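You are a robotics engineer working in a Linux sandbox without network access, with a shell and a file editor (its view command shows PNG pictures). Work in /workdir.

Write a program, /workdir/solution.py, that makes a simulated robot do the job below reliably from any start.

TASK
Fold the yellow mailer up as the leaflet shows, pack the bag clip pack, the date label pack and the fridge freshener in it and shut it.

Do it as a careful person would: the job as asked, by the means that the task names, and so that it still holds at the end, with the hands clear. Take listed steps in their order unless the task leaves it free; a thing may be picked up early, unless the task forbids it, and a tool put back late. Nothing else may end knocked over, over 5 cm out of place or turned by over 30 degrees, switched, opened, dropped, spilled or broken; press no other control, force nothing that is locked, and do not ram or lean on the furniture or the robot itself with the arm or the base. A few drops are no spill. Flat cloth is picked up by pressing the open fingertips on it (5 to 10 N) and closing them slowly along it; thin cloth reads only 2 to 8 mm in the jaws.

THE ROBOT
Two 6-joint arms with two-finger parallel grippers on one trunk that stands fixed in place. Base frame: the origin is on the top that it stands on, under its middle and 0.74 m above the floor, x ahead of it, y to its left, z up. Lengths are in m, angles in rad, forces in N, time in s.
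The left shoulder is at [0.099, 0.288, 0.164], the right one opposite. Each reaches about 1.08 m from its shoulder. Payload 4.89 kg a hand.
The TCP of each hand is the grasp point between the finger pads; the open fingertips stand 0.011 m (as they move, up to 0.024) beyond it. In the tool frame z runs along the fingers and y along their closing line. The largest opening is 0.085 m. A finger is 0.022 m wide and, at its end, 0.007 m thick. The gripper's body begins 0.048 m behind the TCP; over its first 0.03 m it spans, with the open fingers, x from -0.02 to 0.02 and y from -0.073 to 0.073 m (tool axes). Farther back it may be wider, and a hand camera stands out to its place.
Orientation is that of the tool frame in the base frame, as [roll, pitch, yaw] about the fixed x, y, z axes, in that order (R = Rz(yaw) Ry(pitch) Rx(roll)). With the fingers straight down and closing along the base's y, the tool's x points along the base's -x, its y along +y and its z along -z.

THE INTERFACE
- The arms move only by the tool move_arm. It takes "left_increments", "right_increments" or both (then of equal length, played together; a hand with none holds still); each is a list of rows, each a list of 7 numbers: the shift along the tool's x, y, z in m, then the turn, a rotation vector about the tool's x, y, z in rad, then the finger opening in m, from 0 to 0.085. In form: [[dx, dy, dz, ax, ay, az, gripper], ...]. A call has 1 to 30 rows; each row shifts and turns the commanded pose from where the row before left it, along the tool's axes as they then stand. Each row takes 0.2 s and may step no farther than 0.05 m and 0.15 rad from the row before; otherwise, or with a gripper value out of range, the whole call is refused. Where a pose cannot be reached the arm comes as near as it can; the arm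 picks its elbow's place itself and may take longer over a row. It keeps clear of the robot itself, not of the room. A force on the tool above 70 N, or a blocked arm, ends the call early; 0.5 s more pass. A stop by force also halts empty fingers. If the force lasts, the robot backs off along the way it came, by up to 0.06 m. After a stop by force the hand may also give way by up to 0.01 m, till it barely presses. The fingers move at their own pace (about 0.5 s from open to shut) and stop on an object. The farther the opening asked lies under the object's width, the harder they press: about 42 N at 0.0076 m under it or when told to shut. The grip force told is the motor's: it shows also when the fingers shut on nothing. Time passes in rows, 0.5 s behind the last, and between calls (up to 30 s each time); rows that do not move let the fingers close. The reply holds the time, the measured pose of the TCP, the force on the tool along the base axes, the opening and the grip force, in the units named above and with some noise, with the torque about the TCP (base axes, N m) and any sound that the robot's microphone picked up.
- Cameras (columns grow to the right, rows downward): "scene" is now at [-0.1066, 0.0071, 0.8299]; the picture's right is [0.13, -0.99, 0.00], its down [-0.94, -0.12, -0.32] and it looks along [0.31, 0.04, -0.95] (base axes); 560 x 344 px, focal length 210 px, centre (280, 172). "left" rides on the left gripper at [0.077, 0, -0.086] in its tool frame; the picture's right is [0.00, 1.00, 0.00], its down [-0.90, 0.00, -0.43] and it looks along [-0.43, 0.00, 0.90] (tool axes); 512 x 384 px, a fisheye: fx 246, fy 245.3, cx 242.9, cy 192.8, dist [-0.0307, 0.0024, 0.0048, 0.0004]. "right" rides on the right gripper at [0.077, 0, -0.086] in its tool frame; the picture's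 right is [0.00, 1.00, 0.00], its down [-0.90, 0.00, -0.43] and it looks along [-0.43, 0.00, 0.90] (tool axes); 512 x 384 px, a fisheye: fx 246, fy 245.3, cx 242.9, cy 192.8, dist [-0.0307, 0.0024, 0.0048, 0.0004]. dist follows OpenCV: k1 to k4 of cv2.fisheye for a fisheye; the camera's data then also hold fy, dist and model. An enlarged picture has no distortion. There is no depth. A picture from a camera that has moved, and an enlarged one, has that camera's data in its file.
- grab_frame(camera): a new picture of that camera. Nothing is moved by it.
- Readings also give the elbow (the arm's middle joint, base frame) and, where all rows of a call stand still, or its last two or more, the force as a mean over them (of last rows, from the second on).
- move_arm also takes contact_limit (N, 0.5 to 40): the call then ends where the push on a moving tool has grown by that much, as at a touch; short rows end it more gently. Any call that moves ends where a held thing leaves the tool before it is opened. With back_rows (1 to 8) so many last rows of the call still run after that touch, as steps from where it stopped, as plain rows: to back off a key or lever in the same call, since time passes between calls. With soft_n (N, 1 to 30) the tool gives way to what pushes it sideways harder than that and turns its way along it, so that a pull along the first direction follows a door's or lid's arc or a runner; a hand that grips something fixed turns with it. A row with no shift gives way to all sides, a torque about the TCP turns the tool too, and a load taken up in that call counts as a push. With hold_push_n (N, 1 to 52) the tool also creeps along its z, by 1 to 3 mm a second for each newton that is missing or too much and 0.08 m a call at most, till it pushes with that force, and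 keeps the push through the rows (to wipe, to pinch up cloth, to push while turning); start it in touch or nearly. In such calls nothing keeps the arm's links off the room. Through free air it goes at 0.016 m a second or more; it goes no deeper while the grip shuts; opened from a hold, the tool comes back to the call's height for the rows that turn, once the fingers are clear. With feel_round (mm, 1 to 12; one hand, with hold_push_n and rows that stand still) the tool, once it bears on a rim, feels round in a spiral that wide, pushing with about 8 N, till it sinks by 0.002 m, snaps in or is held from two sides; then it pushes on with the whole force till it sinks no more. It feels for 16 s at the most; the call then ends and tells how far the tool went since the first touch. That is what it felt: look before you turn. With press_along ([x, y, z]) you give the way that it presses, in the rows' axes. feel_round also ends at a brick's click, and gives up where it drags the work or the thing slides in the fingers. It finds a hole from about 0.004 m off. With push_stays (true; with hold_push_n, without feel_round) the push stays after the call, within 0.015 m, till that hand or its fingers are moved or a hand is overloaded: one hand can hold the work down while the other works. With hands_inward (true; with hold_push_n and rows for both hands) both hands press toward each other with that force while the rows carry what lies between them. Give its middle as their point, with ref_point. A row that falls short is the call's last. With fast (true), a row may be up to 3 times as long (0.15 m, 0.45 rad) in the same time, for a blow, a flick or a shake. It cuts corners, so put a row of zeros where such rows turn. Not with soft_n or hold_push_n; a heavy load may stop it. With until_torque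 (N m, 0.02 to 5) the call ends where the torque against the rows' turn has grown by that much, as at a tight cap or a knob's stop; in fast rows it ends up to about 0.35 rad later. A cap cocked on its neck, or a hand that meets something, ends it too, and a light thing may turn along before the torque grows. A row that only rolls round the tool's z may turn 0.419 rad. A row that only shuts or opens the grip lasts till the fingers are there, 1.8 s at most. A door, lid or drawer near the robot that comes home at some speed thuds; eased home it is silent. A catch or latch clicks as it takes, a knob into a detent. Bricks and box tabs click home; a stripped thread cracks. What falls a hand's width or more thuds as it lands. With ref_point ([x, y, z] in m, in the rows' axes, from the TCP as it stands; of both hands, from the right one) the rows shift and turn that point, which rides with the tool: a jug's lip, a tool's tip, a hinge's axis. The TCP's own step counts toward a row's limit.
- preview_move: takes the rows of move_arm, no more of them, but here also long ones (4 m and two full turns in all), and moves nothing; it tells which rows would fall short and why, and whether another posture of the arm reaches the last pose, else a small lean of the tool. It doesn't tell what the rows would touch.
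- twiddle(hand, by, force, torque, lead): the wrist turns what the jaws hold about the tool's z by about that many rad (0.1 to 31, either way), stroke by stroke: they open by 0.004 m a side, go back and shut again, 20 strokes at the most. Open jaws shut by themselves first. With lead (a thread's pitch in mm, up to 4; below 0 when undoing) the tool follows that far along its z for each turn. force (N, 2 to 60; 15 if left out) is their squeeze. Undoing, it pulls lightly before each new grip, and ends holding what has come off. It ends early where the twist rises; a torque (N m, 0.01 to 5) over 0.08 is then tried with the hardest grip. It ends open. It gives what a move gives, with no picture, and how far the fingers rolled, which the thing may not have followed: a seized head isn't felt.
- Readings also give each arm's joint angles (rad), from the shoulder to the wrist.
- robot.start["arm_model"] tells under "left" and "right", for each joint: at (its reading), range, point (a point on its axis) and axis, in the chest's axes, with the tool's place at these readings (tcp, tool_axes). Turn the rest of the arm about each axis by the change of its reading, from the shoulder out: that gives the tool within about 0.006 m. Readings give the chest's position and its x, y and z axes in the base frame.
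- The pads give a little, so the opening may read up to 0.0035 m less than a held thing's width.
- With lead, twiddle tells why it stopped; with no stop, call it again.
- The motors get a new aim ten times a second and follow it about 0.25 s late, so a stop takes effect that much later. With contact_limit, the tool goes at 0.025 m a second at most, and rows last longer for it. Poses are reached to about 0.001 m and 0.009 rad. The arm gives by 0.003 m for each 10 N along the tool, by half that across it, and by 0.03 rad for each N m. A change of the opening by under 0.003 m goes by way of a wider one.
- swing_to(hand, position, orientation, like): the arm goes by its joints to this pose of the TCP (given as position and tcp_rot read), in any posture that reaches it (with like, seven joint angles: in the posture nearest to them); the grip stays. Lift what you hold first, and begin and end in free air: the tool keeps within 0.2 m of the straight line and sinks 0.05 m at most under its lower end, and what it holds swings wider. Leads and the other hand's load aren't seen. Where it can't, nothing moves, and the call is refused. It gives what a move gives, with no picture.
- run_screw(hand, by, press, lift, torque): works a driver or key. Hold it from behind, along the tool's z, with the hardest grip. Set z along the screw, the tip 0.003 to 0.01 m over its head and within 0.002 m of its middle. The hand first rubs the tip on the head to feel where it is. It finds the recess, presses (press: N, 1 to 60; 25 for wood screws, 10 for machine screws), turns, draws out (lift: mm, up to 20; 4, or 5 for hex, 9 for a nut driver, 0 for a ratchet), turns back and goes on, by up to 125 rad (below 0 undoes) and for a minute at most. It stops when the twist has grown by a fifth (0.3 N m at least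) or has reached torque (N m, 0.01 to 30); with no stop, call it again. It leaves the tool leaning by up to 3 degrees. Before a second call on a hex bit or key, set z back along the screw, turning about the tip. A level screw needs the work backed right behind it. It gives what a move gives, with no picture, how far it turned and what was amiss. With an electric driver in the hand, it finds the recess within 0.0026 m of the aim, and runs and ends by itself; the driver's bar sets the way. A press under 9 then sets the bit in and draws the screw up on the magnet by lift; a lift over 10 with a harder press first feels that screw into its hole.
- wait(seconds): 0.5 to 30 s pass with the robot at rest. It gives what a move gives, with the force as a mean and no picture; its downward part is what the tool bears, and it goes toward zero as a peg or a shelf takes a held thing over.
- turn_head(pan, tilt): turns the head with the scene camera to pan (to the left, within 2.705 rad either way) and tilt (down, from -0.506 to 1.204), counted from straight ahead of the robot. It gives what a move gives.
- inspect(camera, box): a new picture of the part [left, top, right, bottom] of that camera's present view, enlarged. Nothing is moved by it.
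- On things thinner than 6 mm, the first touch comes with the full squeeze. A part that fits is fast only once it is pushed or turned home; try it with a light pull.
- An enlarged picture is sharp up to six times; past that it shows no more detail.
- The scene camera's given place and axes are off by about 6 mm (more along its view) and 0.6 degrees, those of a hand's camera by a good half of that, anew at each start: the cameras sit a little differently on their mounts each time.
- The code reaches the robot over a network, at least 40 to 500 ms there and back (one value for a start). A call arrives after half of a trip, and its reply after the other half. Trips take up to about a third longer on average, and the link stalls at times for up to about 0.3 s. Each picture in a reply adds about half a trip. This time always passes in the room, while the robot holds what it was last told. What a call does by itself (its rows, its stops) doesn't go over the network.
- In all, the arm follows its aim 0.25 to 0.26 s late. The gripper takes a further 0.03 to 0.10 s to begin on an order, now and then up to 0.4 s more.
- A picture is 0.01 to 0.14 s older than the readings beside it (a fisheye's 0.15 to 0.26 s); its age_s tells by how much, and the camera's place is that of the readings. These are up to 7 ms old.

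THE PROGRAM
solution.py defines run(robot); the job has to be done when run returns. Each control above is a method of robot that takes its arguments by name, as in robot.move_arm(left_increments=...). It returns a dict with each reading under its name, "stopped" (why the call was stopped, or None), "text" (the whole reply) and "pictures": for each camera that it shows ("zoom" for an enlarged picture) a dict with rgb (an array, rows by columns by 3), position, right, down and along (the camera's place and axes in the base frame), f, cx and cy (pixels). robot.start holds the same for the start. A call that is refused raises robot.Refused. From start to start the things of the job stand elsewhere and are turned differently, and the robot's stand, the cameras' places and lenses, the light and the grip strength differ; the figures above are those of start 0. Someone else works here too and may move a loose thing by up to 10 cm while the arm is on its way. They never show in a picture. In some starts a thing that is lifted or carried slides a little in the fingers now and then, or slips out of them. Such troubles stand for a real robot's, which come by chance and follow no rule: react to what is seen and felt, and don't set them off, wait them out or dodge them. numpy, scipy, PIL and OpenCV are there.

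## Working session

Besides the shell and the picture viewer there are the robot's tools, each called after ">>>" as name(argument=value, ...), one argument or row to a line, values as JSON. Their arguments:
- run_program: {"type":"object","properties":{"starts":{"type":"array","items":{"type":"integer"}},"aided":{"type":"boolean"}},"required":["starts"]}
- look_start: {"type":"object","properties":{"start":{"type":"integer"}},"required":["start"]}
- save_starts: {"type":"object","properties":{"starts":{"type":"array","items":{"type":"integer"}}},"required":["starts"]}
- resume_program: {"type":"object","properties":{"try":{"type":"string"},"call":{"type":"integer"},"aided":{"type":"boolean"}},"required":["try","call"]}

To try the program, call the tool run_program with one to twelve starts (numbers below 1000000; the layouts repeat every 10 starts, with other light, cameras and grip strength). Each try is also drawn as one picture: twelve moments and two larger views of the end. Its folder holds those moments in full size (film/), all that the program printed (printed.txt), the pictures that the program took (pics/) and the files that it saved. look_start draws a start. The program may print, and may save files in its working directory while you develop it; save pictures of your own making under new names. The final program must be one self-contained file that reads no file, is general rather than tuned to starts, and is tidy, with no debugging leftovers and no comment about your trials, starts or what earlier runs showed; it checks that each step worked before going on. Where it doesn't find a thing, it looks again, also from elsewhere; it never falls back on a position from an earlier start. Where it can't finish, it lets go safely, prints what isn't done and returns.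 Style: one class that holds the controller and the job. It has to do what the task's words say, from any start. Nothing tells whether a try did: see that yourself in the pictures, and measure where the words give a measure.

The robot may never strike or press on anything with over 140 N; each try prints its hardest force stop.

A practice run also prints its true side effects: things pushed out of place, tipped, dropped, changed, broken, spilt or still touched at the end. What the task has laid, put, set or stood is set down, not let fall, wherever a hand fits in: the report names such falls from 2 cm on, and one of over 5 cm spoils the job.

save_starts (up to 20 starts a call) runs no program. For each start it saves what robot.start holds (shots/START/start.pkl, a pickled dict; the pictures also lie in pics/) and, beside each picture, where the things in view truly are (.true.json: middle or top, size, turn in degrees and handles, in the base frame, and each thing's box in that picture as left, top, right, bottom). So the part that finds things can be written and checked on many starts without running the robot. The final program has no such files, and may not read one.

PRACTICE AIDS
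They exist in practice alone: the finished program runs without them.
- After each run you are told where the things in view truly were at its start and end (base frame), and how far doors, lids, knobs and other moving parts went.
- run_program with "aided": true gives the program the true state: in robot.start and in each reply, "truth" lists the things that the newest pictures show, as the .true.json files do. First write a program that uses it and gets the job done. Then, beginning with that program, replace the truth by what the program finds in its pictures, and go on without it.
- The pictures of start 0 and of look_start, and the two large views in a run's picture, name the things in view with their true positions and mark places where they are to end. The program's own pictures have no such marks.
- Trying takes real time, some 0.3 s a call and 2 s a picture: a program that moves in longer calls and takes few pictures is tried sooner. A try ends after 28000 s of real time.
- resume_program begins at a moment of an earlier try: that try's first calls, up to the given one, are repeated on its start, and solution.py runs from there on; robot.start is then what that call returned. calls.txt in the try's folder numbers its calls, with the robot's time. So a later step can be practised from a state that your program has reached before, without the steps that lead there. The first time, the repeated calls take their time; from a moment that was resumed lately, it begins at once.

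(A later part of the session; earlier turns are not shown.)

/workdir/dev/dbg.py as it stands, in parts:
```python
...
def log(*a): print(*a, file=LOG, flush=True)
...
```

>>> run_program(
  starts=[10,11,12,14,15,17,18,19],
  aided=true,
)

```text
start 10: the program ran to its end; ended at 899 s after 527 calls; force stops 1, the hardest at 70 N; side effects: none; picture: runs/065_start10/film.png
truly, at the start (base frame, m): yellow mailer middle [0.229, 0.067, 0.002], turned 110.0 degrees; bag clip pack middle [0.227, -0.279, 0.009], turned 176.0 degrees; yellow mailer inside top [0.226, 0.066, 0.003], turned 110.0 degrees; date label pack middle [0.047, -0.17, 0.008], turned 105.0 degrees; yellow mailer right front ear middle [0.273, 0.216, 0.002], turned to -0.0 degrees (shut 90.0, open 0.0); yellow mailer front wall middle [0.316, 0.099, 0.002], turned to -0.0 degrees (shut 90.0, open 0.0); yellow mailer left inner wall middle [0.304, -0.139, 0.002], turned to 0.0 degrees (shut 90.0, open 0.0); yellow mailer left front ear middle [0.358, -0.019, 0.002], turned to -0.0 degrees (shut 90.0, open 0.0); yellow mailer left wall top middle [0.291, -0.102, 0.002], turned to 0.0 degrees (shut 90.0, open 0.0)
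truly, at the end (base frame, m): yellow mailer middle [0.292, 0.183, 0.002], turned -98.0 degrees; bag clip pack middle [-0.209, -0.299, 0.009], turned 45.0 degrees; yellow mailer inside top [0.296, 0.182, 0.003], turned -98.0 degrees; date label pack middle [-0.135, -0.175, 0.008], turned 180.0 degrees; fridge freshener middle [0.195, 0.426, 0.009], turned 147.0 degrees; yellow mailer left lid wing middle [0.392, 0.289, 0.125], turned to 0.3 degrees (shut 90.0, open 0.0); yellow mailer tuck flap middle [0.406, 0.167, 0.208], turned to 0.7 degrees (shut 90.0, open 0.0); yellow mailer left inner wall middle [0.308, 0.297, 0.074], turned to 73.0 degrees (shut 90.0, open 0.0); yellow mailer left wall top middle [0.313, 0.332, 0.061], turned to 40.6 degrees (shut 90.0, open 0.0); yellow mailer lid middle [0.376, 0.171, 0.125], turned to -13.0 degrees (shut 90.0, open 0.0); yellow mailer left back ear middle [0.342, 0.28, 0.04], turned to 81.5 degrees (shut 90.0, open 0.0); yellow mailer left outer wall middle [0.31, 0.308, 0.03], turned to 49.9 degrees (shut 90.0, open 0.0); yellow mailer left front ear middle [0.271, 0.29, 0.039], turned to 82.9 degrees (shut 90.0, open 0.0); yellow mailer back wall middle [0.353, 0.174, 0.038], turned to 82.6 degrees (shut 90.0, open 0.0); yellow mailer front wall middle [0.232, 0.191, 0.038], turned to 82.9 degrees (shut 90.0, open 0.0); yellow mailer right lid wing middle [0.359, 0.053, 0.125], turned to 0.8 degrees (shut 90.0, open 0.0)
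truly, parts that move: yellow mailer right front ear turns from 90 (shut) to 0 (open) degrees: -0 at the start, -42 to 151.2 on the way, 89.5 at the end; yellow mailer front wall turns from 90 (shut) to 0 (open) degrees: -0 at the start, -0.2 to 150.9 on the way, 82.9 at the end; yellow mailer left inner wall turns from 90 (shut) to 0 (open) degrees: 0 at the start, -0.1 to 137.3 on the way, 73 at the end; yellow mailer left front ear turns from 90 (shut) to 0 (open) degrees: -0 at the start, -42 to 155 on the way, 82.9 at the end; yellow mailer left wall top turns from 90 (shut) to 0 (open) degrees: 0 at the start, -1 to 80.1 on the way, 40.6 at the end; yellow mailer left outer wall turns from 90 (shut) to 0 (open) degrees: -0 at the start, -1.4 to 90.5 on the way, 49.9 at the end; yellow mailer left back ear turns from 90 (shut) to 0 (open) degrees: 0 at the start, -17.4 to 152.3 on the way, 81.5 at the end; yellow mailer left lid wing turns from 90 (shut) to 0 (open) degrees: 0 at the start, -0.1 to 1 on the way, 0.3 at the end
Not done: the second side wall, packing the date label pack, packing the fridge freshener, packing the bag clip pack, shutting the lid (the mailer is not seen well enough).

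start 11: the program ran to its end; ended at 1135 s after 594 calls; force stops 5, the hardest at 70 N; side effects: none; picture: runs/065_start11/film.png
truly, at the start (base frame, m): yellow mailer middle [0.169, 0.082, 0.002], turned 64.0 degrees; bag clip pack middle [0.133, -0.245, 0.009], turned 42.0 degrees; yellow mailer inside top [0.165, 0.084, 0.003], turned 64.0 degrees; date label pack middle [0.261, -0.181, 0.008], turned 174.0 degrees; fridge freshener middle [0.259, 0.446, 0.009], turned -126.0 degrees; yellow mailer front wall middle [0.253, 0.042, 0.002], turned to -0.0 degrees (shut 90.0, open 0.0); yellow mailer right front ear middle [0.306, 0.155, 0.002], turned to -0.0 degrees (shut 90.0, open 0.0); yellow mailer right inner wall middle [0.264, 0.279, 0.002], turned to 0.0 degrees (shut 90.0, open 0.0); yellow mailer left front ear middle [0.198, -0.071, 0.002], turned to -0.0 degrees (shut 90.0, open 0.0)
truly, at the end (base frame, m): yellow mailer middle [0.278, 0.137, 0.002], turned -90.0 degrees; bag clip pack middle [-0.175, -0.06, 0.009], turned -90.0 degrees; yellow mailer inside top [0.282, 0.137, 0.003], turned -90.0 degrees; date label pack middle [-0.099, -0.184, 0.008], turned -179.0 degrees; fridge freshener middle [0.259, 0.446, 0.009], turned -126.0 degrees; yellow mailer left lid wing middle [0.364, 0.256, 0.125], turned to -0.2 degrees (shut 90.0, open 0.0); yellow mailer tuck flap middle [0.393, 0.136, 0.208], turned to 0.7 degrees (shut 90.0, open 0.0); yellow mailer left wall top middle [0.279, 0.286, 0.062], turned to 42.2 degrees (shut 90.0, open 0.0); yellow mailer left inner wall middle [0.279, 0.251, 0.075], turned to 71.4 degrees (shut 90.0, open 0.0); yellow mailer lid middle [0.363, 0.136, 0.125], turned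 to -13.5 degrees (shut 90.0, open 0.0); yellow mailer left back ear middle [0.315, 0.24, 0.039], turned to 82.1 degrees (shut 90.0, open 0.0); yellow mailer left outer wall middle [0.279, 0.263, 0.03], turned to 51.4 degrees (shut 90.0, open 0.0); yellow mailer left front ear middle [0.243, 0.241, 0.039], turned to 81.2 degrees (shut 90.0, open 0.0)
truly, parts that move: yellow mailer front wall turns from 90 (shut) to 0 (open) degrees: -0 at the start, -0 to 152 on the way, 83 at the end; yellow mailer right front ear turns from 90 (shut) to 0 (open) degrees: -0 at the start, -46.4 to 151.7 on the way, 89.5 at the end; yellow mailer right inner wall turns from 90 (shut) to 0 (open) degrees: 0 at the start, -0.2 to 134.2 on the way, 100.5 at the end; yellow mailer left front ear turns from 90 (shut) to 0 (open) degrees: -0 at the start, -46.4 to 154.4 on the way, 81.2 at the end; yellow mailer right wall top turns from 90 (shut) to 0 (open) degrees: 0 at the start, -0.6 to 80.3 on the way, 78.8 at the end; yellow mailer left inner wall turns from 90 (shut) to 0 (open) degrees: 0 at the start, -0.1 to 133.9 on the way, 71.4 at the end; yellow mailer left wall top turns from 90 (shut) to 0 (open) degrees: 0 at the start, -1.2 to 81.1 on the way, 42.2 at the end; yellow mailer left outer wall turns from 90 (shut) to 0 (open) degrees: -0 at the start, -1.7 to 90.4 on the way, 51.4 at the end
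Not done: the second side wall, packing the date label pack, packing the fridge freshener, packing the bag clip pack, shutting the lid (the mailer is not seen well enough).

start 12: the program ran to its end; ended at 932 s after 544 calls; force stops 2, the hardest at 70 N; side effects: kit box on the floor; picture: runs/065_start12/film.png
truly, at the start (base frame, m): yellow mailer middle [0.201, -0.021, 0.002], turned 77.0 degrees; bag clip pack middle [0.32, -0.263, 0.009], turned 91.0 degrees; yellow mailer inside top [0.197, -0.02, 0.003], turned 77.0 degrees; date label pack middle [0.007, -0.228, 0.008], turned 171.0 degrees; fridge freshener middle [0.165, 0.285, 0.009], turned -110.0 degrees; yellow mailer right front ear middle [0.319, 0.08, 0.002], turned to -0.0 degrees (shut 90.0, open 0.0); yellow mailer front wall middle [0.292, -0.042, 0.002], turned to -0.0 degrees (shut 90.0, open 0.0)
truly, at the end (base frame, m): yellow mailer middle [0.807, 0.031, -0.683], turned -141.0 degrees; bag clip pack middle [0.326, -0.515, 0.009], turned -179.0 degrees; yellow mailer inside top [0.809, 0.03, -0.686], turned -141.0 degrees; date label pack middle [-0.179, -0.236, 0.008], turned 171.0 degrees; fridge freshener middle [0.313, 0.511, 0.009], turned 0.0 degrees
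truly, parts that move: yellow mailer right front ear turns from 90 (shut) to 0 (open) degrees: -0 at the start, -42 to 151.8 on the way, 89.5 at the end; yellow mailer front wall turns from 90 (shut) to 0 (open) degrees: -0 at the start, -0 to 151 on the way, 83 at the end; yellow mailer left front ear turns from 90 (shut) to 0 (open) degrees: -0 at the start, -42 to 150.6 on the way, 87 at the end; yellow mailer left inner wall turns from 90 (shut) to 0 (open) degrees: 0 at the start, 0 to 136.4 on the way, 73.1 at the end; yellow mailer left wall top turns from 90 (shut) to 0 (open) degrees: 0 at the start, -1.3 to 81.4 on the way, 42.4 at the end; yellow mailer left outer wall turns from 90 (shut) to 0 (open) degrees: -0 at the start, -1.1 to 90.5 on the way, 77.1 at the end; yellow mailer left back ear turns from 90 (shut) to 0 (open) degrees: 0 at the start, -16.8 to 152.5 on the way, 87 at the end; yellow mailer back wall turns from 90 (shut) to 0 (open) degrees: -0 at the start, -0 to 145.4 on the way, 83 at the end
Not done: the second side wall, packing the date label pack, packing the fridge freshener, packing the bag clip pack, shutting the lid (the mailer is not seen well enough).

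start 14: the program ran to its end; ended at 898 s after 466 calls; force stops 0; side effects: none; picture: runs/065_start14/film.png
truly, at the start (base frame, m): yellow mailer middle [0.188, 0.16, 0.002], turned 107.0 degrees; bag clip pack middle [0.087, -0.101, 0.009], turned 25.0 degrees; yellow mailer inside top [0.184, 0.159, 0.003], turned 107.0 degrees; date label pack middle [0.105, -0.245, 0.008], turned -137.0 degrees; fridge freshener middle [0.279, 0.497, 0.009], turned 130.0 degrees; yellow mailer left front ear middle [0.313, 0.068, 0.002], turned to -0.0 degrees (shut 90.0, open 0.0); yellow mailer right front ear middle [0.238, 0.307, 0.002], turned to -0.0 degrees (shut 90.0, open 0.0); yellow mailer right inner wall middle [0.123, 0.369, 0.002], turned to 0.0 degrees (shut 90.0, open 0.0); yellow mailer left wall top middle [0.242, -0.011, 0.002], turned to 0.0 degrees (shut 90.0, open 0.0); yellow mailer left inner wall middle [0.254, -0.049, 0.002], turned to 0.0 degrees (shut 90.0, open 0.0); yellow mailer front wall middle [0.277, 0.188, 0.002], turned to -0.0 degrees (shut 90.0, open 0.0); yellow mailer left outer wall middle [0.23, 0.027, 0.002], turned to -0.0 degrees (shut 90.0, open 0.0); yellow mailer right wall top middle [0.135, 0.332, 0.002], turned to 0.0 degrees (shut 90.0, open 0.0); yellow mailer right outer wall middle [0.147, 0.294, 0.002], turned to -0.0 degrees (shut 90.0, open 0.0); yellow mailer left back ear middle [0.138, 0.013, 0.002], turned to 0.0 degrees (shut 90.0, open 0.0)
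truly, at the end (base frame, m): yellow mailer middle [0.281, 0.135, 0.002], turned -94.0 degrees; bag clip pack middle [-0.126, -0.152, 0.009], turned 136.0 degrees; yellow mailer inside top [0.285, 0.135, 0.003], turned -94.0 degrees; date label pack middle [-0.132, -0.201, 0.019], turned -44.0 degrees; fridge freshener middle [0.279, 0.497, 0.009], turned 130.0 degrees; yellow mailer left lid wing middle [0.373, 0.248, 0.125], turned to 0.3 degrees (shut 90.0, open 0.0); yellow mailer tuck flap middle [0.398, 0.128, 0.207], turned to 0.6 degrees (shut 90.0, open 0.0); yellow mailer left wall top middle [0.29, 0.284, 0.062], turned to 42.0 degrees (shut 90.0, open 0.0); yellow mailer left inner wall middle [0.288, 0.249, 0.074], turned to 72.0 degrees (shut 90.0, open 0.0); yellow mailer lid middle [0.366, 0.13, 0.125], turned to -14.4 degrees (shut 90.0, open 0.0); yellow mailer left back ear middle [0.323, 0.236, 0.039], turned to 81.0 degrees (shut 90.0, open 0.0); yellow mailer left outer wall middle [0.289, 0.261, 0.03], turned to 51.1 degrees (shut 90.0, open 0.0); yellow mailer left front ear middle [0.251, 0.24, 0.039], turned to 82.7 degrees (shut 90.0, open 0.0)
truly, parts that move: yellow mailer left front ear turns from 90 (shut) to 0 (open) degrees: -0 at the start, -47.1 to 152.6 on the way, 82.7 at the end; yellow mailer right front ear turns from 90 (shut) to 0 (open) degrees: -0 at the start, -47.1 to 150.3 on the way, 89.5 at the end; yellow mailer right inner wall turns from 90 (shut) to 0 (open) degrees: 0 at the start, -0.1 to 133.7 on the way, 101.5 at the end; yellow mailer left wall top turns from 90 (shut) to 0 (open) degrees: 0 at the start, -0.8 to 80.1 on the way, 42 at the end; yellow mailer left inner wall turns from 90 (shut) to 0 (open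) degrees: 0 at the start, 0 to 134.5 on the way, 72 at the end; yellow mailer front wall turns from 90 (shut) to 0 (open) degrees: -0 at the start, -0 to 152.2 on the way, 82.9 at the end; yellow mailer left outer wall turns from 90 (shut) to 0 (open) degrees: -0 at the start, -1 to 90.4 on the way, 51.1 at the end; yellow mailer right wall top turns from 90 (shut) to 0 (open) degrees: 0 at the start, -1 to 79.7 on the way, 77.9 at the end
Not done: the second side wall, packing the date label pack, packing the fridge freshener, packing the bag clip pack, shutting the lid (the mailer is not seen well enough).

start 15: the program ran to its end; ended at 1085 s after 668 calls; force stops 2, the hardest at 70 N; side effects: none; picture: runs/065_start15/film.png
truly, at the start (base frame, m): yellow mailer middle [0.193, -0.019, 0.002], turned -72.0 degrees; bag clip pack middle [0.088, 0.272, 0.009], turned -177.0 degrees; yellow mailer inside top [0.197, -0.018, 0.003], turned -72.0 degrees; date label pack middle [0.251, 0.233, 0.008], turned -133.0 degrees; fridge freshener middle [0.109, -0.266, 0.009], turned -61.0 degrees; yellow mailer right lid wing middle [0.405, -0.077, 0.002], turned to 0.0 degrees (shut 90.0, open 0.0); yellow mailer left lid wing middle [0.333, 0.15, 0.002], turned to 0.0 degrees (shut 90.0, open 0.0); mailer leaflet middle [0.427, -0.448, 0.133], turned -101.0 degrees; yellow mailer right back ear middle [0.318, -0.111, 0.002], turned to 0.0 degrees (shut 90.0, open 0.0); yellow mailer tuck flap middle [0.453, 0.063, 0.002], turned to -0.0 degrees (shut 90.0, open 0.0); yellow mailer lid middle [0.369, 0.037, 0.002], turned to -0.0 degrees (shut 90.0, open 0.0); yellow mailer right inner wall middle [0.26, -0.228, 0.002], turned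 to 0.0 degrees (shut 90.0, open 0.0); yellow mailer right wall top middle [0.248, -0.19, 0.002], turned to 0.0 degrees (shut 90.0, open 0.0); yellow mailer left back ear middle [0.243, 0.128, 0.002], turned to 0.0 degrees (shut 90.0, open 0.0); yellow mailer right outer wall middle [0.236, -0.152, 0.002], turned to -0.0 degrees (shut 90.0, open 0.0); yellow mailer back wall middle [0.282, 0.009, 0.002], turned to -0.0 degrees (shut 90.0, open 0.0)
truly, at the end (base frame, m): yellow mailer middle [0.213, 0.009, 0.002], turned -106.0 degrees; bag clip pack middle [0.216, 0.003, 0.045], turned 72.0 degrees; yellow mailer inside top [0.217, 0.007, 0.003], turned -106.0 degrees; date label pack middle [0.217, 0.003, 0.011], turned -17.0 degrees; fridge freshener middle [0.219, 0.002, 0.028], turned -18.0 degrees; mailer leaflet middle [0.427, -0.448, 0.133], turned -101.0 degrees; yellow mailer left lid wing middle [0.301, 0.107, 0.129], turned to -8.6 degrees (shut 90.0, open 0.0); yellow mailer right lid wing middle [0.229, -0.12, 0.129], turned to 1.3 degrees (shut 90.0, open 0.0); yellow mailer tuck flap middle [0.259, -0.005, 0.217], turned to 1.4 degrees (shut 90.0, open 0.0)
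truly, parts that move: yellow mailer right lid wing turns from 90 (shut) to 0 (open) degrees: 0 at the start, -0.3 to 1.9 on the way, 1.3 at the end; yellow mailer left lid wing turns from 90 (shut) to 0 (open) degrees: 0 at the start, -20.6 to 0.1 on the way, -8.6 at the end; yellow mailer right back ear turns from 90 (shut) to 0 (open) degrees: 0 at the start, -17 to 150.7 on the way, 87.2 at the end; yellow mailer tuck flap turns from 90 (shut) to 0 (open) degrees: -0 at the start, -0 to 10.8 on the way, 1.4 at the end; yellow mailer lid turns from 90 (shut) to 0 (open) degrees: -0 at the start, -33.9 to 32.9 on the way, 1.7 at the end; yellow mailer right inner wall turns from 90 (shut) to 0 (open) degrees: 0 at the start, -0.1 to 136.6 on the way, 72.8 at the end; yellow mailer right wall top turns from 90 (shut) to 0 (open) degrees: 0 at the start, -0.9 to 80.6 on the way, 41.3 at the end; yellow mailer left back ear turns from 90 (shut) to 0 (open) degrees: 0 at the start, -17 to 150.4 on the way, 89.5 at the end
Not done: shutting the lid (the mailer has been moved).

start 17: the program ran to its end; ended at 376 s after 180 calls; force stops 0; side effects: none; picture: runs/065_start17/film.png
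truly, at the start (base frame, m): yellow mailer middle [0.038, -0.175, 0.002], turned -93.0 degrees; bag clip pack middle [0.198, 0.066, 0.009], turned -108.0 degrees; yellow mailer inside top [0.042, -0.175, 0.003], turned -93.0 degrees; date label pack middle [0.177, 0.257, 0.008], turned 135.0 degrees; fridge freshener middle [-0.013, -0.657, 0.009], turned -106.0 degrees; mailer leaflet middle [0.343, -0.623, 0.133], turned -104.0 degrees; yellow mailer left lid wing middle [0.228, -0.067, 0.002], turned to 0.0 degrees (shut 90.0, open 0.0); yellow mailer tuck flap middle [0.309, -0.191, 0.002], turned to -0.0 degrees (shut 90.0, open 0.0); yellow mailer lid middle [0.222, -0.186, 0.002], turned to -0.0 degrees (shut 90.0, open 0.0); yellow mailer left back ear middle [0.137, -0.055, 0.002], turned to 0.0 degrees (shut 90.0, open 0.0); yellow mailer back wall middle [0.131, -0.18, 0.002], turned to -0.0 degrees (shut 90.0, open 0.0); yellow mailer right lid wing middle [0.214, -0.305, 0.002], turned to 0.0 degrees (shut 90.0, open 0.0)
truly, at the end (base frame, m): yellow mailer middle [0.199, 0.153, 0.002], turned -90.0 degrees; bag clip pack middle [0.474, 0.364, 0.009], turned -135.0 degrees; yellow mailer inside top [0.203, 0.154, 0.003], turned -90.0 degrees; date label pack middle [-0.082, 0.16, 0.008], turned 1.0 degrees; fridge freshener middle [-0.013, -0.657, 0.009], turned -106.0 degrees; mailer leaflet middle [0.343, -0.623, 0.133], turned -104.0 degrees; yellow mailer left lid wing middle [0.383, 0.273, 0.009], turned to 0.3 degrees (shut 90.0, open 0.0); yellow mailer left back ear middle [0.291, 0.279, 0.002], turned to 0.4 degrees (shut 90.0, open 0.0); yellow mailer left inner wall middle [0.199, 0.373, 0.002], turned to -0.1 degrees (shut 90.0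, open 0.0); yellow mailer left wall top middle [0.199, 0.333, 0.002], turned to -0.1 degrees (shut 90.0, open 0.0); yellow mailer left outer wall middle [0.199, 0.294, 0.002], turned to 0.2 degrees (shut 90.0, open 0.0)
truly, parts that move: yellow mailer left lid wing turns from 90 (shut) to 0 (open) degrees: 0 at the start, 0 to 0.4 on the way, 0.3 at the end; yellow mailer tuck flap turns from 90 (shut) to 0 (open) degrees: -0 at the start, -0 to 11.4 on the way, 0.7 at the end; yellow mailer lid turns from 90 (shut) to 0 (open) degrees: -0 at the start, -0.5 to 34 on the way, 8.1 at the end; yellow mailer left back ear turns from 90 (shut) to 0 (open) degrees: 0 at the start, -0.6 to 0.5 on the way, 0.4 at the end; yellow mailer back wall turns from 90 (shut) to 0 (open) degrees: -0 at the start, -0.3 to 4.5 on the way, -0 at the end; yellow mailer right lid wing turns from 90 (shut) to 0 (open) degrees: 0 at the start, 0 to 0.3 on the way, 0.3 at the end; yellow mailer left inner wall turns from 90 (shut) to 0 (open) degrees: 0 at the start, -0.1 to 0.1 on the way, -0.1 at the end; yellow mailer left wall top turns from 90 (shut) to 0 (open) degrees: 0 at the start, -0.1 to 0.1 on the way, -0.1 at the end
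Not done: the back wall, the first side wall, the second side wall, packing the date label pack, packing the fridge freshener, packing the bag clip pack, shutting the lid (a move was stopped: stopped in row 3 (left hand): the arm was blocked; the commanded pose is now the measured one).

start 18: the program ran to its end; ended at 1173 s after 587 calls; force stops 2, the hardest at 70 N; side effects: none; picture: runs/065_start18/film.png
truly, at the start (base frame, m): yellow mailer middle [0.179, -0.065, 0.002], turned -111.0 degrees; bag clip pack middle [0.041, 0.141, 0.009], turned -61.0 degrees; yellow mailer inside top [0.183, -0.067, 0.003], turned -111.0 degrees; date label pack middle [0.154, 0.31, 0.008], turned -151.0 degrees; fridge freshener middle [0.196, -0.426, 0.009], turned 176.0 degrees; yellow mailer tuck flap middle [0.433, -0.165, 0.002], turned to -0.0 degrees (shut 90.0, open 0.0); mailer leaflet middle [0.444, -0.553, 0.133], turned -101.0 degrees; yellow mailer right lid wing middle [0.307, -0.244, 0.002], turned to 0.0 degrees (shut 90.0, open 0.0); yellow mailer lid middle [0.351, -0.133, 0.002], turned to -0.0 degrees (shut 90.0, open 0.0); yellow mailer left lid wing middle [0.394, -0.022, 0.002], turned to 0.0 degrees (shut 90.0, open 0.0); yellow mailer right back ear middle [0.219, -0.215, 0.002], turned to 0.0 degrees (shut 90.0, open 0.0); yellow mailer back wall middle [0.266, -0.099, 0.002], turned to -0.0 degrees (shut 90.0, open 0.0); yellow mailer left back ear middle [0.31, 0.018, 0.002], turned to 0.0 degrees (shut 90.0, open 0.0); yellow mailer left inner wall middle [0.259, 0.138, 0.002], turned to 0.0 degrees (shut 90.0, open 0.0); yellow mailer left wall top middle [0.245, 0.102, 0.002], turned to 0.0 degrees (shut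 90.0, open 0.0); yellow mailer left outer wall middle [0.23, 0.065, 0.002], turned to -0.0 degrees (shut 90.0, open 0.0)
truly, at the end (base frame, m): yellow mailer middle [0.244, -0.003, 0.002], turned -90.0 degrees; mailer leaflet middle [0.444, -0.553, 0.133], turned -101.0 degrees
truly, parts that move: yellow mailer tuck flap turns from 90 (shut) to 0 (open) degrees: -0 at the start, -0.6 to 110.3 on the way, 87.1 at the end; yellow mailer right lid wing turns from 90 (shut) to 0 (open) degrees: 0 at the start, -1.9 to 171.9 on the way, 92.1 at the end; yellow mailer lid turns from 90 (shut) to 0 (open) degrees: -0 at the start, -34.9 to 92.3 on the way, 92.3 at the end; yellow mailer left lid wing turns from 90 (shut) to 0 (open) degrees: 0 at the start, -9.3 to 171.3 on the way, 92 at the end; yellow mailer right back ear turns from 90 (shut) to 0 (open) degrees: 0 at the start, -19.6 to 149.4 on the way, 89.5 at the end; yellow mailer back wall turns from 90 (shut) to 0 (open) degrees: -0 at the start, -0.1 to 146.3 on the way, 90.1 at the end; yellow mailer left back ear turns from 90 (shut) to 0 (open) degrees: 0 at the start, -19.6 to 151.8 on the way, 89.5 at the end; yellow mailer left inner wall turns from 90 (shut) to 0 (open) degrees: 0 at the start, -0.1 to 135.6 on the way, 101.3 at the end
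The mailer is folded, packed and shut.

start 19: the program ran to its end; ended at 1248 s after 656 calls; force stops 4, the hardest at 70 N; side effects: none; picture: runs/065_start19/film.png
truly, at the start (base frame, m): yellow mailer middle [0.202, -0.008, 0.002], turned 101.0 degrees; bag clip pack middle [0.078, -0.279, 0.009], turned 113.0 degrees; yellow mailer inside top [0.198, -0.009, 0.003], turned 101.0 degrees; date label pack middle [0.217, -0.344, 0.008], turned 121.0 degrees; fridge freshener middle [0.183, 0.369, 0.009], turned 88.0 degrees; yellow mailer front wall middle [0.293, 0.009, 0.002], turned to -0.0 degrees (shut 90.0, open 0.0)
truly, at the end (base frame, m): yellow mailer middle [0.276, 0.145, 0.002], turned -90.0 degrees; bag clip pack middle [-0.2, -0.085, 0.009], turned 135.0 degrees; yellow mailer inside top [0.28, 0.145, 0.003], turned -90.0 degrees; date label pack middle [-0.149, -0.21, 0.008], turned -179.0 degrees; fridge freshener middle [-0.198, -0.061, 0.027], turned 180.0 degrees; yellow mailer left lid wing middle [0.362, 0.264, 0.124], turned to 0.2 degrees (shut 90.0, open 0.0); yellow mailer tuck flap middle [0.396, 0.145, 0.206], turned to 0.6 degrees (shut 90.0, open 0.0); yellow mailer left wall top middle [0.276, 0.245, 0.076], turned to 74.2 degrees (shut 90.0, open 0.0); yellow mailer lid middle [0.362, 0.145, 0.125], turned to -15.8 degrees (shut 90.0, open 0.0); yellow mailer left back ear middle [0.311, 0.245, 0.039], turned to 89.5 degrees (shut 90.0, open 0.0); yellow mailer left outer wall middle [0.276, 0.248, 0.038], turned to 89.7 degrees (shut 90.0, open 0.0); yellow mailer left inner wall middle [0.276, 0.241, 0.04], turned to 105.0 degrees (shut 90.0, open 0.0); yellow mailer left front ear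 middle [0.24, 0.245, 0.039], turned to 89.5 degrees (shut 90.0, open 0.0); yellow mailer back wall middle [0.337, 0.145, 0.038], turned to 83.2 degrees (shut 90.0, open 0.0)
truly, parts that move: yellow mailer front wall turns from 90 (shut) to 0 (open) degrees: -0 at the start, -0 to 151.2 on the way, 83.2 at the end; yellow mailer left front ear turns from 90 (shut) to 0 (open) degrees: -0 at the start, -43.4 to 148.1 on the way, 89.5 at the end; yellow mailer left outer wall turns from 90 (shut) to 0 (open) degrees: -0 at the start, -0.7 to 90.5 on the way, 89.7 at the end; yellow mailer left wall top turns from 90 (shut) to 0 (open) degrees: 0 at the start, -0.9 to 80.2 on the way, 74.2 at the end; yellow mailer left inner wall turns from 90 (shut) to 0 (open) degrees: 0 at the start, -0.2 to 140.8 on the way, 105 at the end; yellow mailer left back ear turns from 90 (shut) to 0 (open) degrees: 0 at the start, -19 to 151.3 on the way, 89.5 at the end; yellow mailer left lid wing turns from 90 (shut) to 0 (open) degrees: 0 at the start, 0 to 0.7 on the way, 0.2 at the end; yellow mailer back wall turns from 90 (shut) to 0 (open) degrees: -0 at the start, -0.3 to 146.2 on the way, 83.2 at the end
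Not done: the second side wall, packing the date label pack, packing the fridge freshener, packing the bag clip pack, shutting the lid (the mailer is not seen well enough).
```

```bash
cd /workdir; cat > dev/su.sh <<'E'
# summary: sh dev/su.sh RUN [starts]
r=$1; shift; for d in ${*:-$(ls -d /workdir/runs/${r}_start* | sed 's/.*start//')}; do echo == $d; grep -h "note \|FAIL\|NOWAY\|passed\|blocked\|out of reach${G:+\\|$G}" /workdir/runs/${r}_start$d/log.txt | sed "s/'//g; s/, record//g; s/, expect\]/]/; s/note RETRY//; s/; the commanded pose[^[]*//" | cut -c1-${W:-170} | uniq -c | sed 's/^ *1 //; s/^ *//'; done
E
sh dev/su.sh 065
```

```text
== 10
the card lies too flat for a finger to get under it [front_wall, fold_front, under_edge]
328.9 fold_front l [ 30 -15  35] e [  0.3 -13.2   8.7] F [1 0 4] w0.1  26 (left hand): the force on the tool passed 
a move was stopped: stopped in row 26 (left hand): the force on the tool passed its limit at 70 N (the readings are from after the stop)[front_wall, fold_front, follow
the card lies too flat for a finger to get under it [side_wall, raise_side, under_edge]
the mailer is not seen well enough [side_wall, locate, locate]
5    the mailer is not seen well enough [locate, locate]
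== 11
129.4 slide_blank l [102 -86   4] e [-82.4 -76.2   7.5] F [-1  1  0] w0.0  8 (right hand): the force on the tool passed 
129.4 slide_blank r [-63  60   4] e [-274.9  290.1    5.5] F [ 0 -1  2] w0.0  8 (right hand): the force on the tool passed 
the mailer is not seen well enough [lay_out, slide_blank, locate, locate]
183.7 slide_blank l [ 70 -94   4] e [-101.4  -65.8    7.9] F [0 0 2] w0.0  5 (left hand): the force on the tool passed i
183.7 slide_blank r [-63  85   4] e [-230.4  334.2    5.9] F [-1 -2  3] w0.0  5 (left hand): the force on the tool passed i
the mailer is not seen well enough [lay_out, slide_blank, locate, locate]
238.9 slide_blank l [101 -91   4] e [-65.8 -59.7   8.3] F [0 0 0] w0.0  8 (left hand): the force on the tool passed i
238.9 slide_blank r [-65  54   4] e [-220.3  306.1    6.7] F [1 0 0] w0.1  8 (left hand): the force on the tool passed i
the mailer is not seen well enough [lay_out, slide_blank, locate, locate]
297.1 slide_blank l [101 -90   4] e [-52.7 -51.4   6.8] F [-1  0  2] w0.3  9 (left hand): the force on the tool passed i
297.1 slide_blank r [-69  49   4] e [-174.3  303.8    6.9] F [ 1 -1  1] w0.1  9 (left hand): the force on the tool passed i
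the mailer is not seen well enough [lay_out, slide_blank, locate, locate]
356.4 slide_blank l [162 -55   4] e [22.7 -6.7  5.7] F [-1  1  3] w0.1  24 (right hand): the force on the tool passed
356.4 slide_blank r [ -46 -135    4] e [-100.6  118.3    5.5] F [-2  1  4] w0.0  24 (right hand): the force on the tool passed
the mailer is not seen well enough [lay_out, slide_blank, locate, locate]
the card lies too flat for a finger to get under it [side_wall, raise_side, under_edge]
the mailer is not seen well enough [side_wall, locate, locate]
5    the mailer is not seen well enough [locate, locate]
== 12
NOWAY right [ 0.145 -0.203  0.047] [ 0.09 -0.24 -0.97] q [ 0.87 -0.36  2.6   2.11  1.8   2.11] [ 42.  53.  74. 264.  58.  36.] other [0.36 0.4  0.38]
NOWAY right [-0.175 -0.111  0.049] [-0.   -0.26 -0.97] q [ 1.82  0.07  2.21  2.03  1.51 -2.9 ] [ 21.  71.  40. 208.  16.  37.] other [0.36 0.4  0.38]
there is no free way for the left hand [lay_out, slide_blank, put_aside, carry, travel, plan, plan]
190.2 slide_blank l [127 -53   7] e [ -34.1 -107.6    7.7] F [0 0 1] w0.0  12 (left hand): the force on the tool passed 
190.2 slide_blank r [-182   83    2] e [-77.5 236.    3.1] F [0 1 2] w0.0  12 (left hand): the force on the tool passed 
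the mailer is not seen well enough [lay_out, slide_blank, locate, locate]
361.9 fold_front l [ 31 -14  35] e [ -0.5 -12.1   8.9] F [ 0 -1  5] w0.0 H[-1  2  2] 26 (left hand): the force on the tool passed 
a move was stopped: stopped in row 26 (left hand): the force on the tool passed its limit at 70 N (the readings are from after the stop)[front_wall, fold_front, follow
the card lies too flat for a finger to get under it [side_wall, raise_side, under_edge]
the mailer is not seen well enough [side_wall, locate, locate]
5    the mailer is not seen well enough [locate, locate]
== 14
a move was stopped: out of reach [lay_out, slide_blank, put_aside, set_down, go, go_both]
the card lies too flat for a finger to get under it [side_wall, raise_side, under_edge]
the mailer is not seen well enough [side_wall, locate, locate]
4    the mailer is not seen well enough [locate, locate]
== 15
the mailer has been moved [lay_out, slide_blank, confirm, confirm]
305.7 fold_front l [ 27 -14  35] e [  0.9 -12.    8.6] F [0 1 5] w0.1  26 (right hand): the force on the tool passed
a move was stopped: stopped in row 26 (right hand): the force on the tool passed its limit at 70 N (the readings are from after the stop)[front_wall, fold_front, follo
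321.8 fold_front l [ 26 -17  34] e [  0.3 -15.1   8.2] F [ 1 -1  4] w0.1 H[-1  1  2] 18 (right hand): the force on the tool passed
a move was stopped: stopped in row 18 (right hand): the force on the tool passed its limit at 70 N (the readings are from after the stop)[front_wall, fold_front, follo
the mailer is not seen well enough [shut, fold_wing, locate, locate]
2    a wing of the lid does not stay in [shut, fold_wing]
3    the mailer has been moved [shut, stand_free, bring_to, pinch_side, confirm, confirm]
== 17
313.9 travel l [ 55 312  60] e [  0.2 -16.3   6.5] F [0 0 0] w0.0  16 (left hand): the arm was blocked (hand on  the left wrist leant on something, up to 66 N hardest pre
a move was stopped: stopped in row 16 (left hand): the arm was blocked (hand on something outside)[back_wall, raise_back, hold_and_approach, approach, travel, go, go_b
323.4 travel l [ 56 325  99] e [ 0.9 -3.  45.9] F [1 1 0] w0.0  3 (left hand): the arm was blocked (hand on s the left wrist leant on something, up to 61 N hardest press 
a move was stopped: stopped in row 3 (left hand): the arm was blocked (hand on something outside)[back_wall, raise_back, hold_and_approach, approach, travel, go, go_bo
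324.8 draw_back l [ 56 325 117] e [  0.4  -5.8 -21.5] F [0 0 1] w0.0  3 (left hand): the arm was blocked; the comma the left wrist leant on something, up to 35 N hardest 
333.2 travel l [ 58 315 106] e [  3.3 -13.2  53. ] F [ 0 -1  0] w0.0  3 (left hand): the arm was blocked (hand on s the left wrist leant on something, up to 81 N hardest 
a move was stopped: stopped in row 3 (left hand): the arm was blocked (hand on something outside)[back_wall, raise_back, hold_and_approach, approach, travel, go, go_bo
342.4 travel l [ 60 326 115] e [ 5.  -2.4 61.9] F [1 1 0] w0.0  3 (left hand): the arm was blocked; the comma the left wrist leant on something, up to 39 N hardest press 
a move was stopped: stopped in row 3 (left hand): the arm was blocked[back_wall, raise_back, hold_and_approach, approach, travel, go, go_both]
344.6 draw_back l [ 60 307 130] e [ -0.2 -24.5 -24.7] F [0 0 0] w0.0  3 (left hand): the arm was blocked (hand on s the left wrist leant on something, up to 108 N hardest
353.2 travel l [ 58 313  79] e [  3.1 -15.1  26.3] F [ 0  0 -1] w0.0  4 (left hand): the arm was blocked; the comma the left wrist leant on something, up to 51 N hardest 
a move was stopped: stopped in row 4 (left hand): the arm was blocked[back_wall, raise_back, hold_and_approach, approach, travel, go, go_both]
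362.7 travel l [ 58 325  98] e [ 3.5 -2.9 44.9] F [0 0 1] w0.0  3 (left hand): the arm was blocked; the comma the left wrist leant on something, up to 38 N hardest press 
a move was stopped: stopped in row 3 (left hand): the arm was blocked[back_wall, raise_back, hold_and_approach, approach, travel, go, go_both]
363.9 draw_back l [ 58 322 101] e [ -0.8  -8.2 -36.9] F [0 0 0] w0.0  2 (left hand): the arm was blocked; the comma the left wrist leant on something, up to 54 N hardest 
== 18
264.6 fold_front l [ 28 -11  33] e [-0.6 -9.5  6.6] F [ 0 -3  6] w0.0 H[0 0 3] 27 (right hand): the force on the tool passed
a move was stopped: stopped in row 27 (right hand): the force on the tool passed its limit at 70 N (the readings are from after the stop)[front_wall, fold_front, follo
319.1 fold_front l [ 28 -17  34] e [  0.7 -15.4   7.4] F [-1 -1  3] w0.1  18 (right hand): the force on the tool passed
a move was stopped: stopped in row 18 (right hand): the force on the tool passed its limit at 70 N (the readings are from after the stop)[front_wall, fold_front, follo
the card lies too flat for a finger to get under it [side_wall, raise_side, under_edge]
== 19
a move was stopped: out of reach [lay_out, slide_blank, put_aside, set_down, go, go_both]
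the mailer has been moved [lay_out, slide_blank, confirm, confirm]
475.3 fold_front l [ 26 -10  33] e [-0.5 -8.1  7.1] F [ 0 -1  6] w0.0  27 (left hand): the force on the tool passed 
a move was stopped: stopped in row 27 (left hand): the force on the tool passed its limit at 70 N (the readings are from after the stop)[front_wall, fold_front, follow
529.9 fold_front l [ 27 -14  32] e [ -0.4 -12.6   6.1] F [ 1 -1  5] w0.2 H[2 1 6] 19 (left hand): the force on the tool passed 
a move was stopped: stopped in row 19 (left hand): the force on the tool passed its limit at 70 N (the readings are from after the stop)[front_wall, fold_front, follow
552.2 fold_front l [ 31 -15  33] e [  1.  -13.7   6.7] F [ 1 -2  4] w0.2 H[1 2 5] 18 (left hand): the force on the tool passed 
a move was stopped: stopped in row 18 (left hand): the force on the tool passed its limit at 70 N (the readings are from after the stop)[front_wall, fold_front, follow
605.2 fold_front l [ 26 -12  32] e [ -0.1 -10.2   5.5] F [ 1 -1  3] w0.0  20 (left hand): the force on the tool passed 
a move was stopped: stopped in row 20 (left hand): the force on the tool passed its limit at 70 N (the readings are from after the stop)[front_wall, fold_front, follow
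2    the card lies too flat for a finger to get under it [side_wall, raise_side, under_edge]
the mailer is not seen well enough [side_wall, locate, locate]
4    the mailer is not seen well enough [locate, locate]
```

```bash
cd /workdir; grep -v " travel \| bear_down \| lean_on " runs/065_start11/log.txt | awk '/STROKE/{n++} n>=1&&n<=2' | cut -c1-200 | head -30;  grep "STROKE" runs/065_start1[0249]/log.txt runs/065_start11/log.txt | sed 's/np.float64//g; s/array//g' | cut -c1-170
```

```text
STROKE [  0.1723  -0.0785 115.596 ] 40 40 [(array([ 60., -93.,   2.]), np.float64(-0.1)), (array([-60.,  93.,   2.]), np.float64(-0.1))]
  LOOK 6 confirm clock 124.2 pics 3 cpu 0 share 0.86 err [ 3.3  3.5 -0.4]
127.2 slide_blank l [ 60 -93   4] e [ 0.3 -0.1  4.2] F [ 2  3 10] w0.0  
127.2 slide_blank r [-60  94   4] e [-0.2  0.5  4.6] F [-1  6 17] w0.0  
129.4 slide_blank l [102 -86   4] e [-82.4 -76.2   7.5] F [-1  1  0] w0.0  8 (right hand): the force on the tool passed 
129.4 slide_blank r [-63  60   4] e [-274.9  290.1    5.5] F [ 0 -1  2] w0.0  8 (right hand): the force on the tool passed 
130.8 slide_blank l [101 -87  65] e [-0.6 -0.2  0.6] F [ 0 -1 -1] w0.0  
130.8 slide_blank r [-62  63  64] e [0.8 2.  0.5] F [0 0 0] w0.0  
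  LOOK 7 locate clock 163.3 pics 9 cpu 13 share 0.14 err [ 19. 220. 146.] OVERRIDE place
  TRUTH locate M[0. 0. 2.]/124.0/t0
  note RETRY the mailer is not seen well enough ['lay_out', 'slide_blank', 'locate', 'record', 'locate', 'expect']
  LOOK 8 locate clock 163.3 pics 3 cpu 1 share 0.94 err [-2.2  2.1 -0.3]
  TRUTH locate M[-3. -1.  2.]/124.0/t0
STROKE [  0.1738  -0.0659 123.7006] 38 38 [(array([ 60., -93.,   2.]), np.float64(-0.1)), (array([-60.,  93.,   2.]), np.float64(-0.1))]
  LOOK 9 confirm clock 179.0 pics 3 cpu 0 share 0.83 err [-2.2  2.1 -0.3]
182.1 slide_blank l [ 61 -93   4] e [ 0.8 -0.1  4.6] F [3 1 9] w0.0  
182.1 slide_blank r [-60  93   4] e [-0.4  0.1  4.3] F [-1  6 17] w0.0  
183.7 slide_blank l [ 70 -94   4] e [-101.4  -65.8    7.9] F [0 0 2] w0.0  5 (left hand): the force on the tool passed i
183.7 slide_blank r [-63  85   4] e [-230.4  334.2    5.9] F [-1 -2  3] w0.0  5 (left hand): the force on the tool passed i
185.0 slide_blank l [ 71 -94  63] e [ 0.9  0.  -1.3] F [0 0 1] w0.0  
185.0 slide_blank r [-62  87  64] e [0.1 1.6 0.6] F [1 0 0] w0.0  
  LOOK 10 locate clock 217.6 pics 9 cpu 14 share 0.12 err [ 18. 215. 144.] OVERRIDE place
  TRUTH locate M[0. 0. 2.]/126.0/t0
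  note RETRY the mailer is not seen well enough ['lay_out', 'slide_blank', 'locate', 'record', 'locate', 'expect']
  LOOK 11 locate clock 217.6 pics 3 cpu 1 share 0.94 err [-2.1  1.7 -0.1]
  TRUTH locate M[-3. -1.  2.]/126.0/t0
runs/065_start10/log.txt:STROKE [ 0.2317 -0.0648 69.9216] 19 41 [(([122., 190.,   5.]), (-0.4)), (([-60., -93.,   2.]), (-0.1))]
runs/065_start10/log.txt:STROKE [ 0.1726  0.035  31.9295] 32 32 [(([-60.,  93.,   5.]), (-0.4)), (([124., -88.,   5.]), (-0.4))]
runs/065_start10/log.txt:STROKE [  0.2372   0.1099 -36.5886] 10 15 [(([-122.,  190.,    5.]), (-0.4)), (([124., -88.,   2.]), (-0.1))]
runs/065_start10/log.txt:STROKE [  0.222    0.1364 -66.6007] 7 7 [(([-124.,   88.,    5.]), (-0.4)), (([218.,   0.,   2.]), (-0.1))]
runs/065_start10/log.txt:STROKE [  0.2104   0.1452 -82.8407] 3 3 [(([-124.,   88.,    2.]), (-0.1)), (([218.,   0.,   2.]), (-0.1))]
runs/065_start10/log.txt:STROKE [  0.2032   0.1492 -86.8443] 2 2 [(([-124.,   88.,    2.]), (-0.1)), (([218.,   0.,   2.]), (-0.1))]
runs/065_start12/log.txt:STROKE [  0.2009   0.0209 103.1545] 25 43 [(([ 60., -93.,   5.]), (-0.4)), (([-122.,  190.,    2.]), (-0.1))]
runs/065_start12/log.txt:STROKE [  0.2011   0.0423 125.4367] 22 38 [(([-124.,  -88.,    2.]), (-0.1)), (([-50., 272.,   2.]), (-0.1))]
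runs/065_start12/log.txt:STROKE [  0.2201   0.0921 200.0156] 16 19 [(([-140.,    0.,    5.]), (-0.4)), (([122., 190.,   2.]), (-0.1))]
runs/065_start12/log.txt:STROKE [  0.2069   0.1284 249.9398] 7 7 [(([-124.,   88.,    2.]), (-0.1)), (([218.,  -0.,   2.]), (-0.1))]
runs/065_start12/log.txt:STROKE [  0.1983   0.1477 265.9497] 3 3 [(([-124.,   88.,    2.]), (-0.1)), (([218.,  -0.,   2.]), (-0.1))]
runs/065_start14/log.txt:STROKE [ 0.1844 -0.1617 72.5564] 19 42 [(([124.,  88.,   5.]), (-0.4)), (([-124.,  -88.,    5.]), (-0.4))]
runs/065_start14/log.txt:STROKE [ 0.1852 -0.0396 13.4343] 27 27 [(([-60.,  93.,   5.]), (-0.4)), (([124., -88.,   5.]), (-0.4))]
runs/065_start14/log.txt:STROKE [  0.1948   0.1143 -54.2997] 7 10 [(([-122.,  190.,    2.]), (-0.1)), (([218.,   0.,   2.]), (-0.1))]
runs/065_start14/log.txt:STROKE [  0.2005   0.1335 -71.8345] 6 6 [(([-124.,   88.,    5.]), (-0.4)), (([218.,   0.,   2.]), (-0.1))]
runs/065_start14/log.txt:STROKE [  0.2013   0.1469 -84.3901] 3 3 [(([-124.,   88.,    2.]), (-0.1)), (([218.,   0.,   2.]), (-0.1))]
runs/065_start19/log.txt:STROKE [ 0.1881 -0.0629 69.8967] 19 41 [(([122., 190.,   5.]), (-0.4)), (([-60., -93.,   5.]), (-0.4))]
runs/065_start19/log.txt:STROKE [ 0.1737  0.0073 66.6176] 19 54 [(([124.,  88.,   5.]), (-0.4)), (([-124.,  -88.,    5.]), (-0.4))]
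runs/065_start19/log.txt:STROKE [ 0.2106  0.0584 24.2305] 30 30 [(([-60.,  93.,   5.]), (-0.4)), (([ 60., -93.,   2.]), (-0.1))]
runs/065_start19/log.txt:STROKE [  0.2305   0.1195 -32.5812] 16 16 [(([-60.,  93.,   2.]), (-0.1)), (([124., -88.,   5.]), (-0.4))]
runs/065_start19/log.txt:STROKE [  0.2153   0.1372 -70.6209] 6 6 [(([-124.,   88.,    2.]), (-0.1)), (([218.,   0.,   2.]), (-0.1))]
runs/065_start19/log.txt:STROKE [  0.209    0.1463 -82.9554] 3 3 [(([-124.,   88.,    2.]), (-0.1)), (([218.,  -0.,   2.]), (-0.1))]
runs/065_start11/log.txt:STROKE [  0.1723  -0.0785 115.596 ] 40 40 [(([ 60., -93.,   2.]), (-0.1)), (([-60.,  93.,   2.]), (-0.1))]
runs/065_start11/log.txt:STROKE [  0.1738  -0.0659 123.7006] 38 38 [(([ 60., -93.,   2.]), (-0.1)), (([-60.,  93.,   2.]), (-0.1))]
runs/065_start11/log.txt:STROKE [  0.1749  -0.0613 125.9177] 38 38 [(([ 60., -93.,   2.]), (-0.1)), (([-60.,  93.,   2.]), (-0.1))]
runs/065_start11/log.txt:STROKE [  0.1844  -0.0432 135.3946] 35 35 [(([ 60., -93.,   2.]), (-0.1)), (([-60.,  93.,   2.]), (-0.1))]
runs/065_start11/log.txt:STROKE [  0.1884  -0.0268 145.0897] 33 33 [(([ 60., -93.,   2.]), (-0.1)), (([-60.,  93.,   2.]), (-0.1))]
runs/065_start11/log.txt:STROKE [  0.2158   0.0529 193.9686] 10 21 [(([-124.,  -88.,    5.]), (-0.4)), (([122., 190.,   2.]), (-0.1))]
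runs/065_start11/log.txt:STROKE [  0.2135   0.0842 223.0691] 10 13 [(([-140.,    0.,    5.]), (-0.4)), (([140.,  -0.,   5.]), (-0.4))]
runs/065_start11/log.txt:STROKE [  0.2124   0.1207 246.4781] 4 7 [(([-218.,   -0.,    5.]), (-0.4)), (([218.,   0.,   2.]), (-0.1))]
runs/065_start11/log.txt:STROKE [  0.2138   0.1316 253.405 ] 4 6 [(([-140.,   -0.,    5.]), (-0.4)), (([218.,  -0.,   2.]), (-0.1))]
runs/065_start11/log.txt:STROKE [  0.2058   0.1402 259.9884] 4 4 [(([-124.,   88.,    2.]), (-0.1)), (([218.,  -0.,   2.]), (-0.1))]
```

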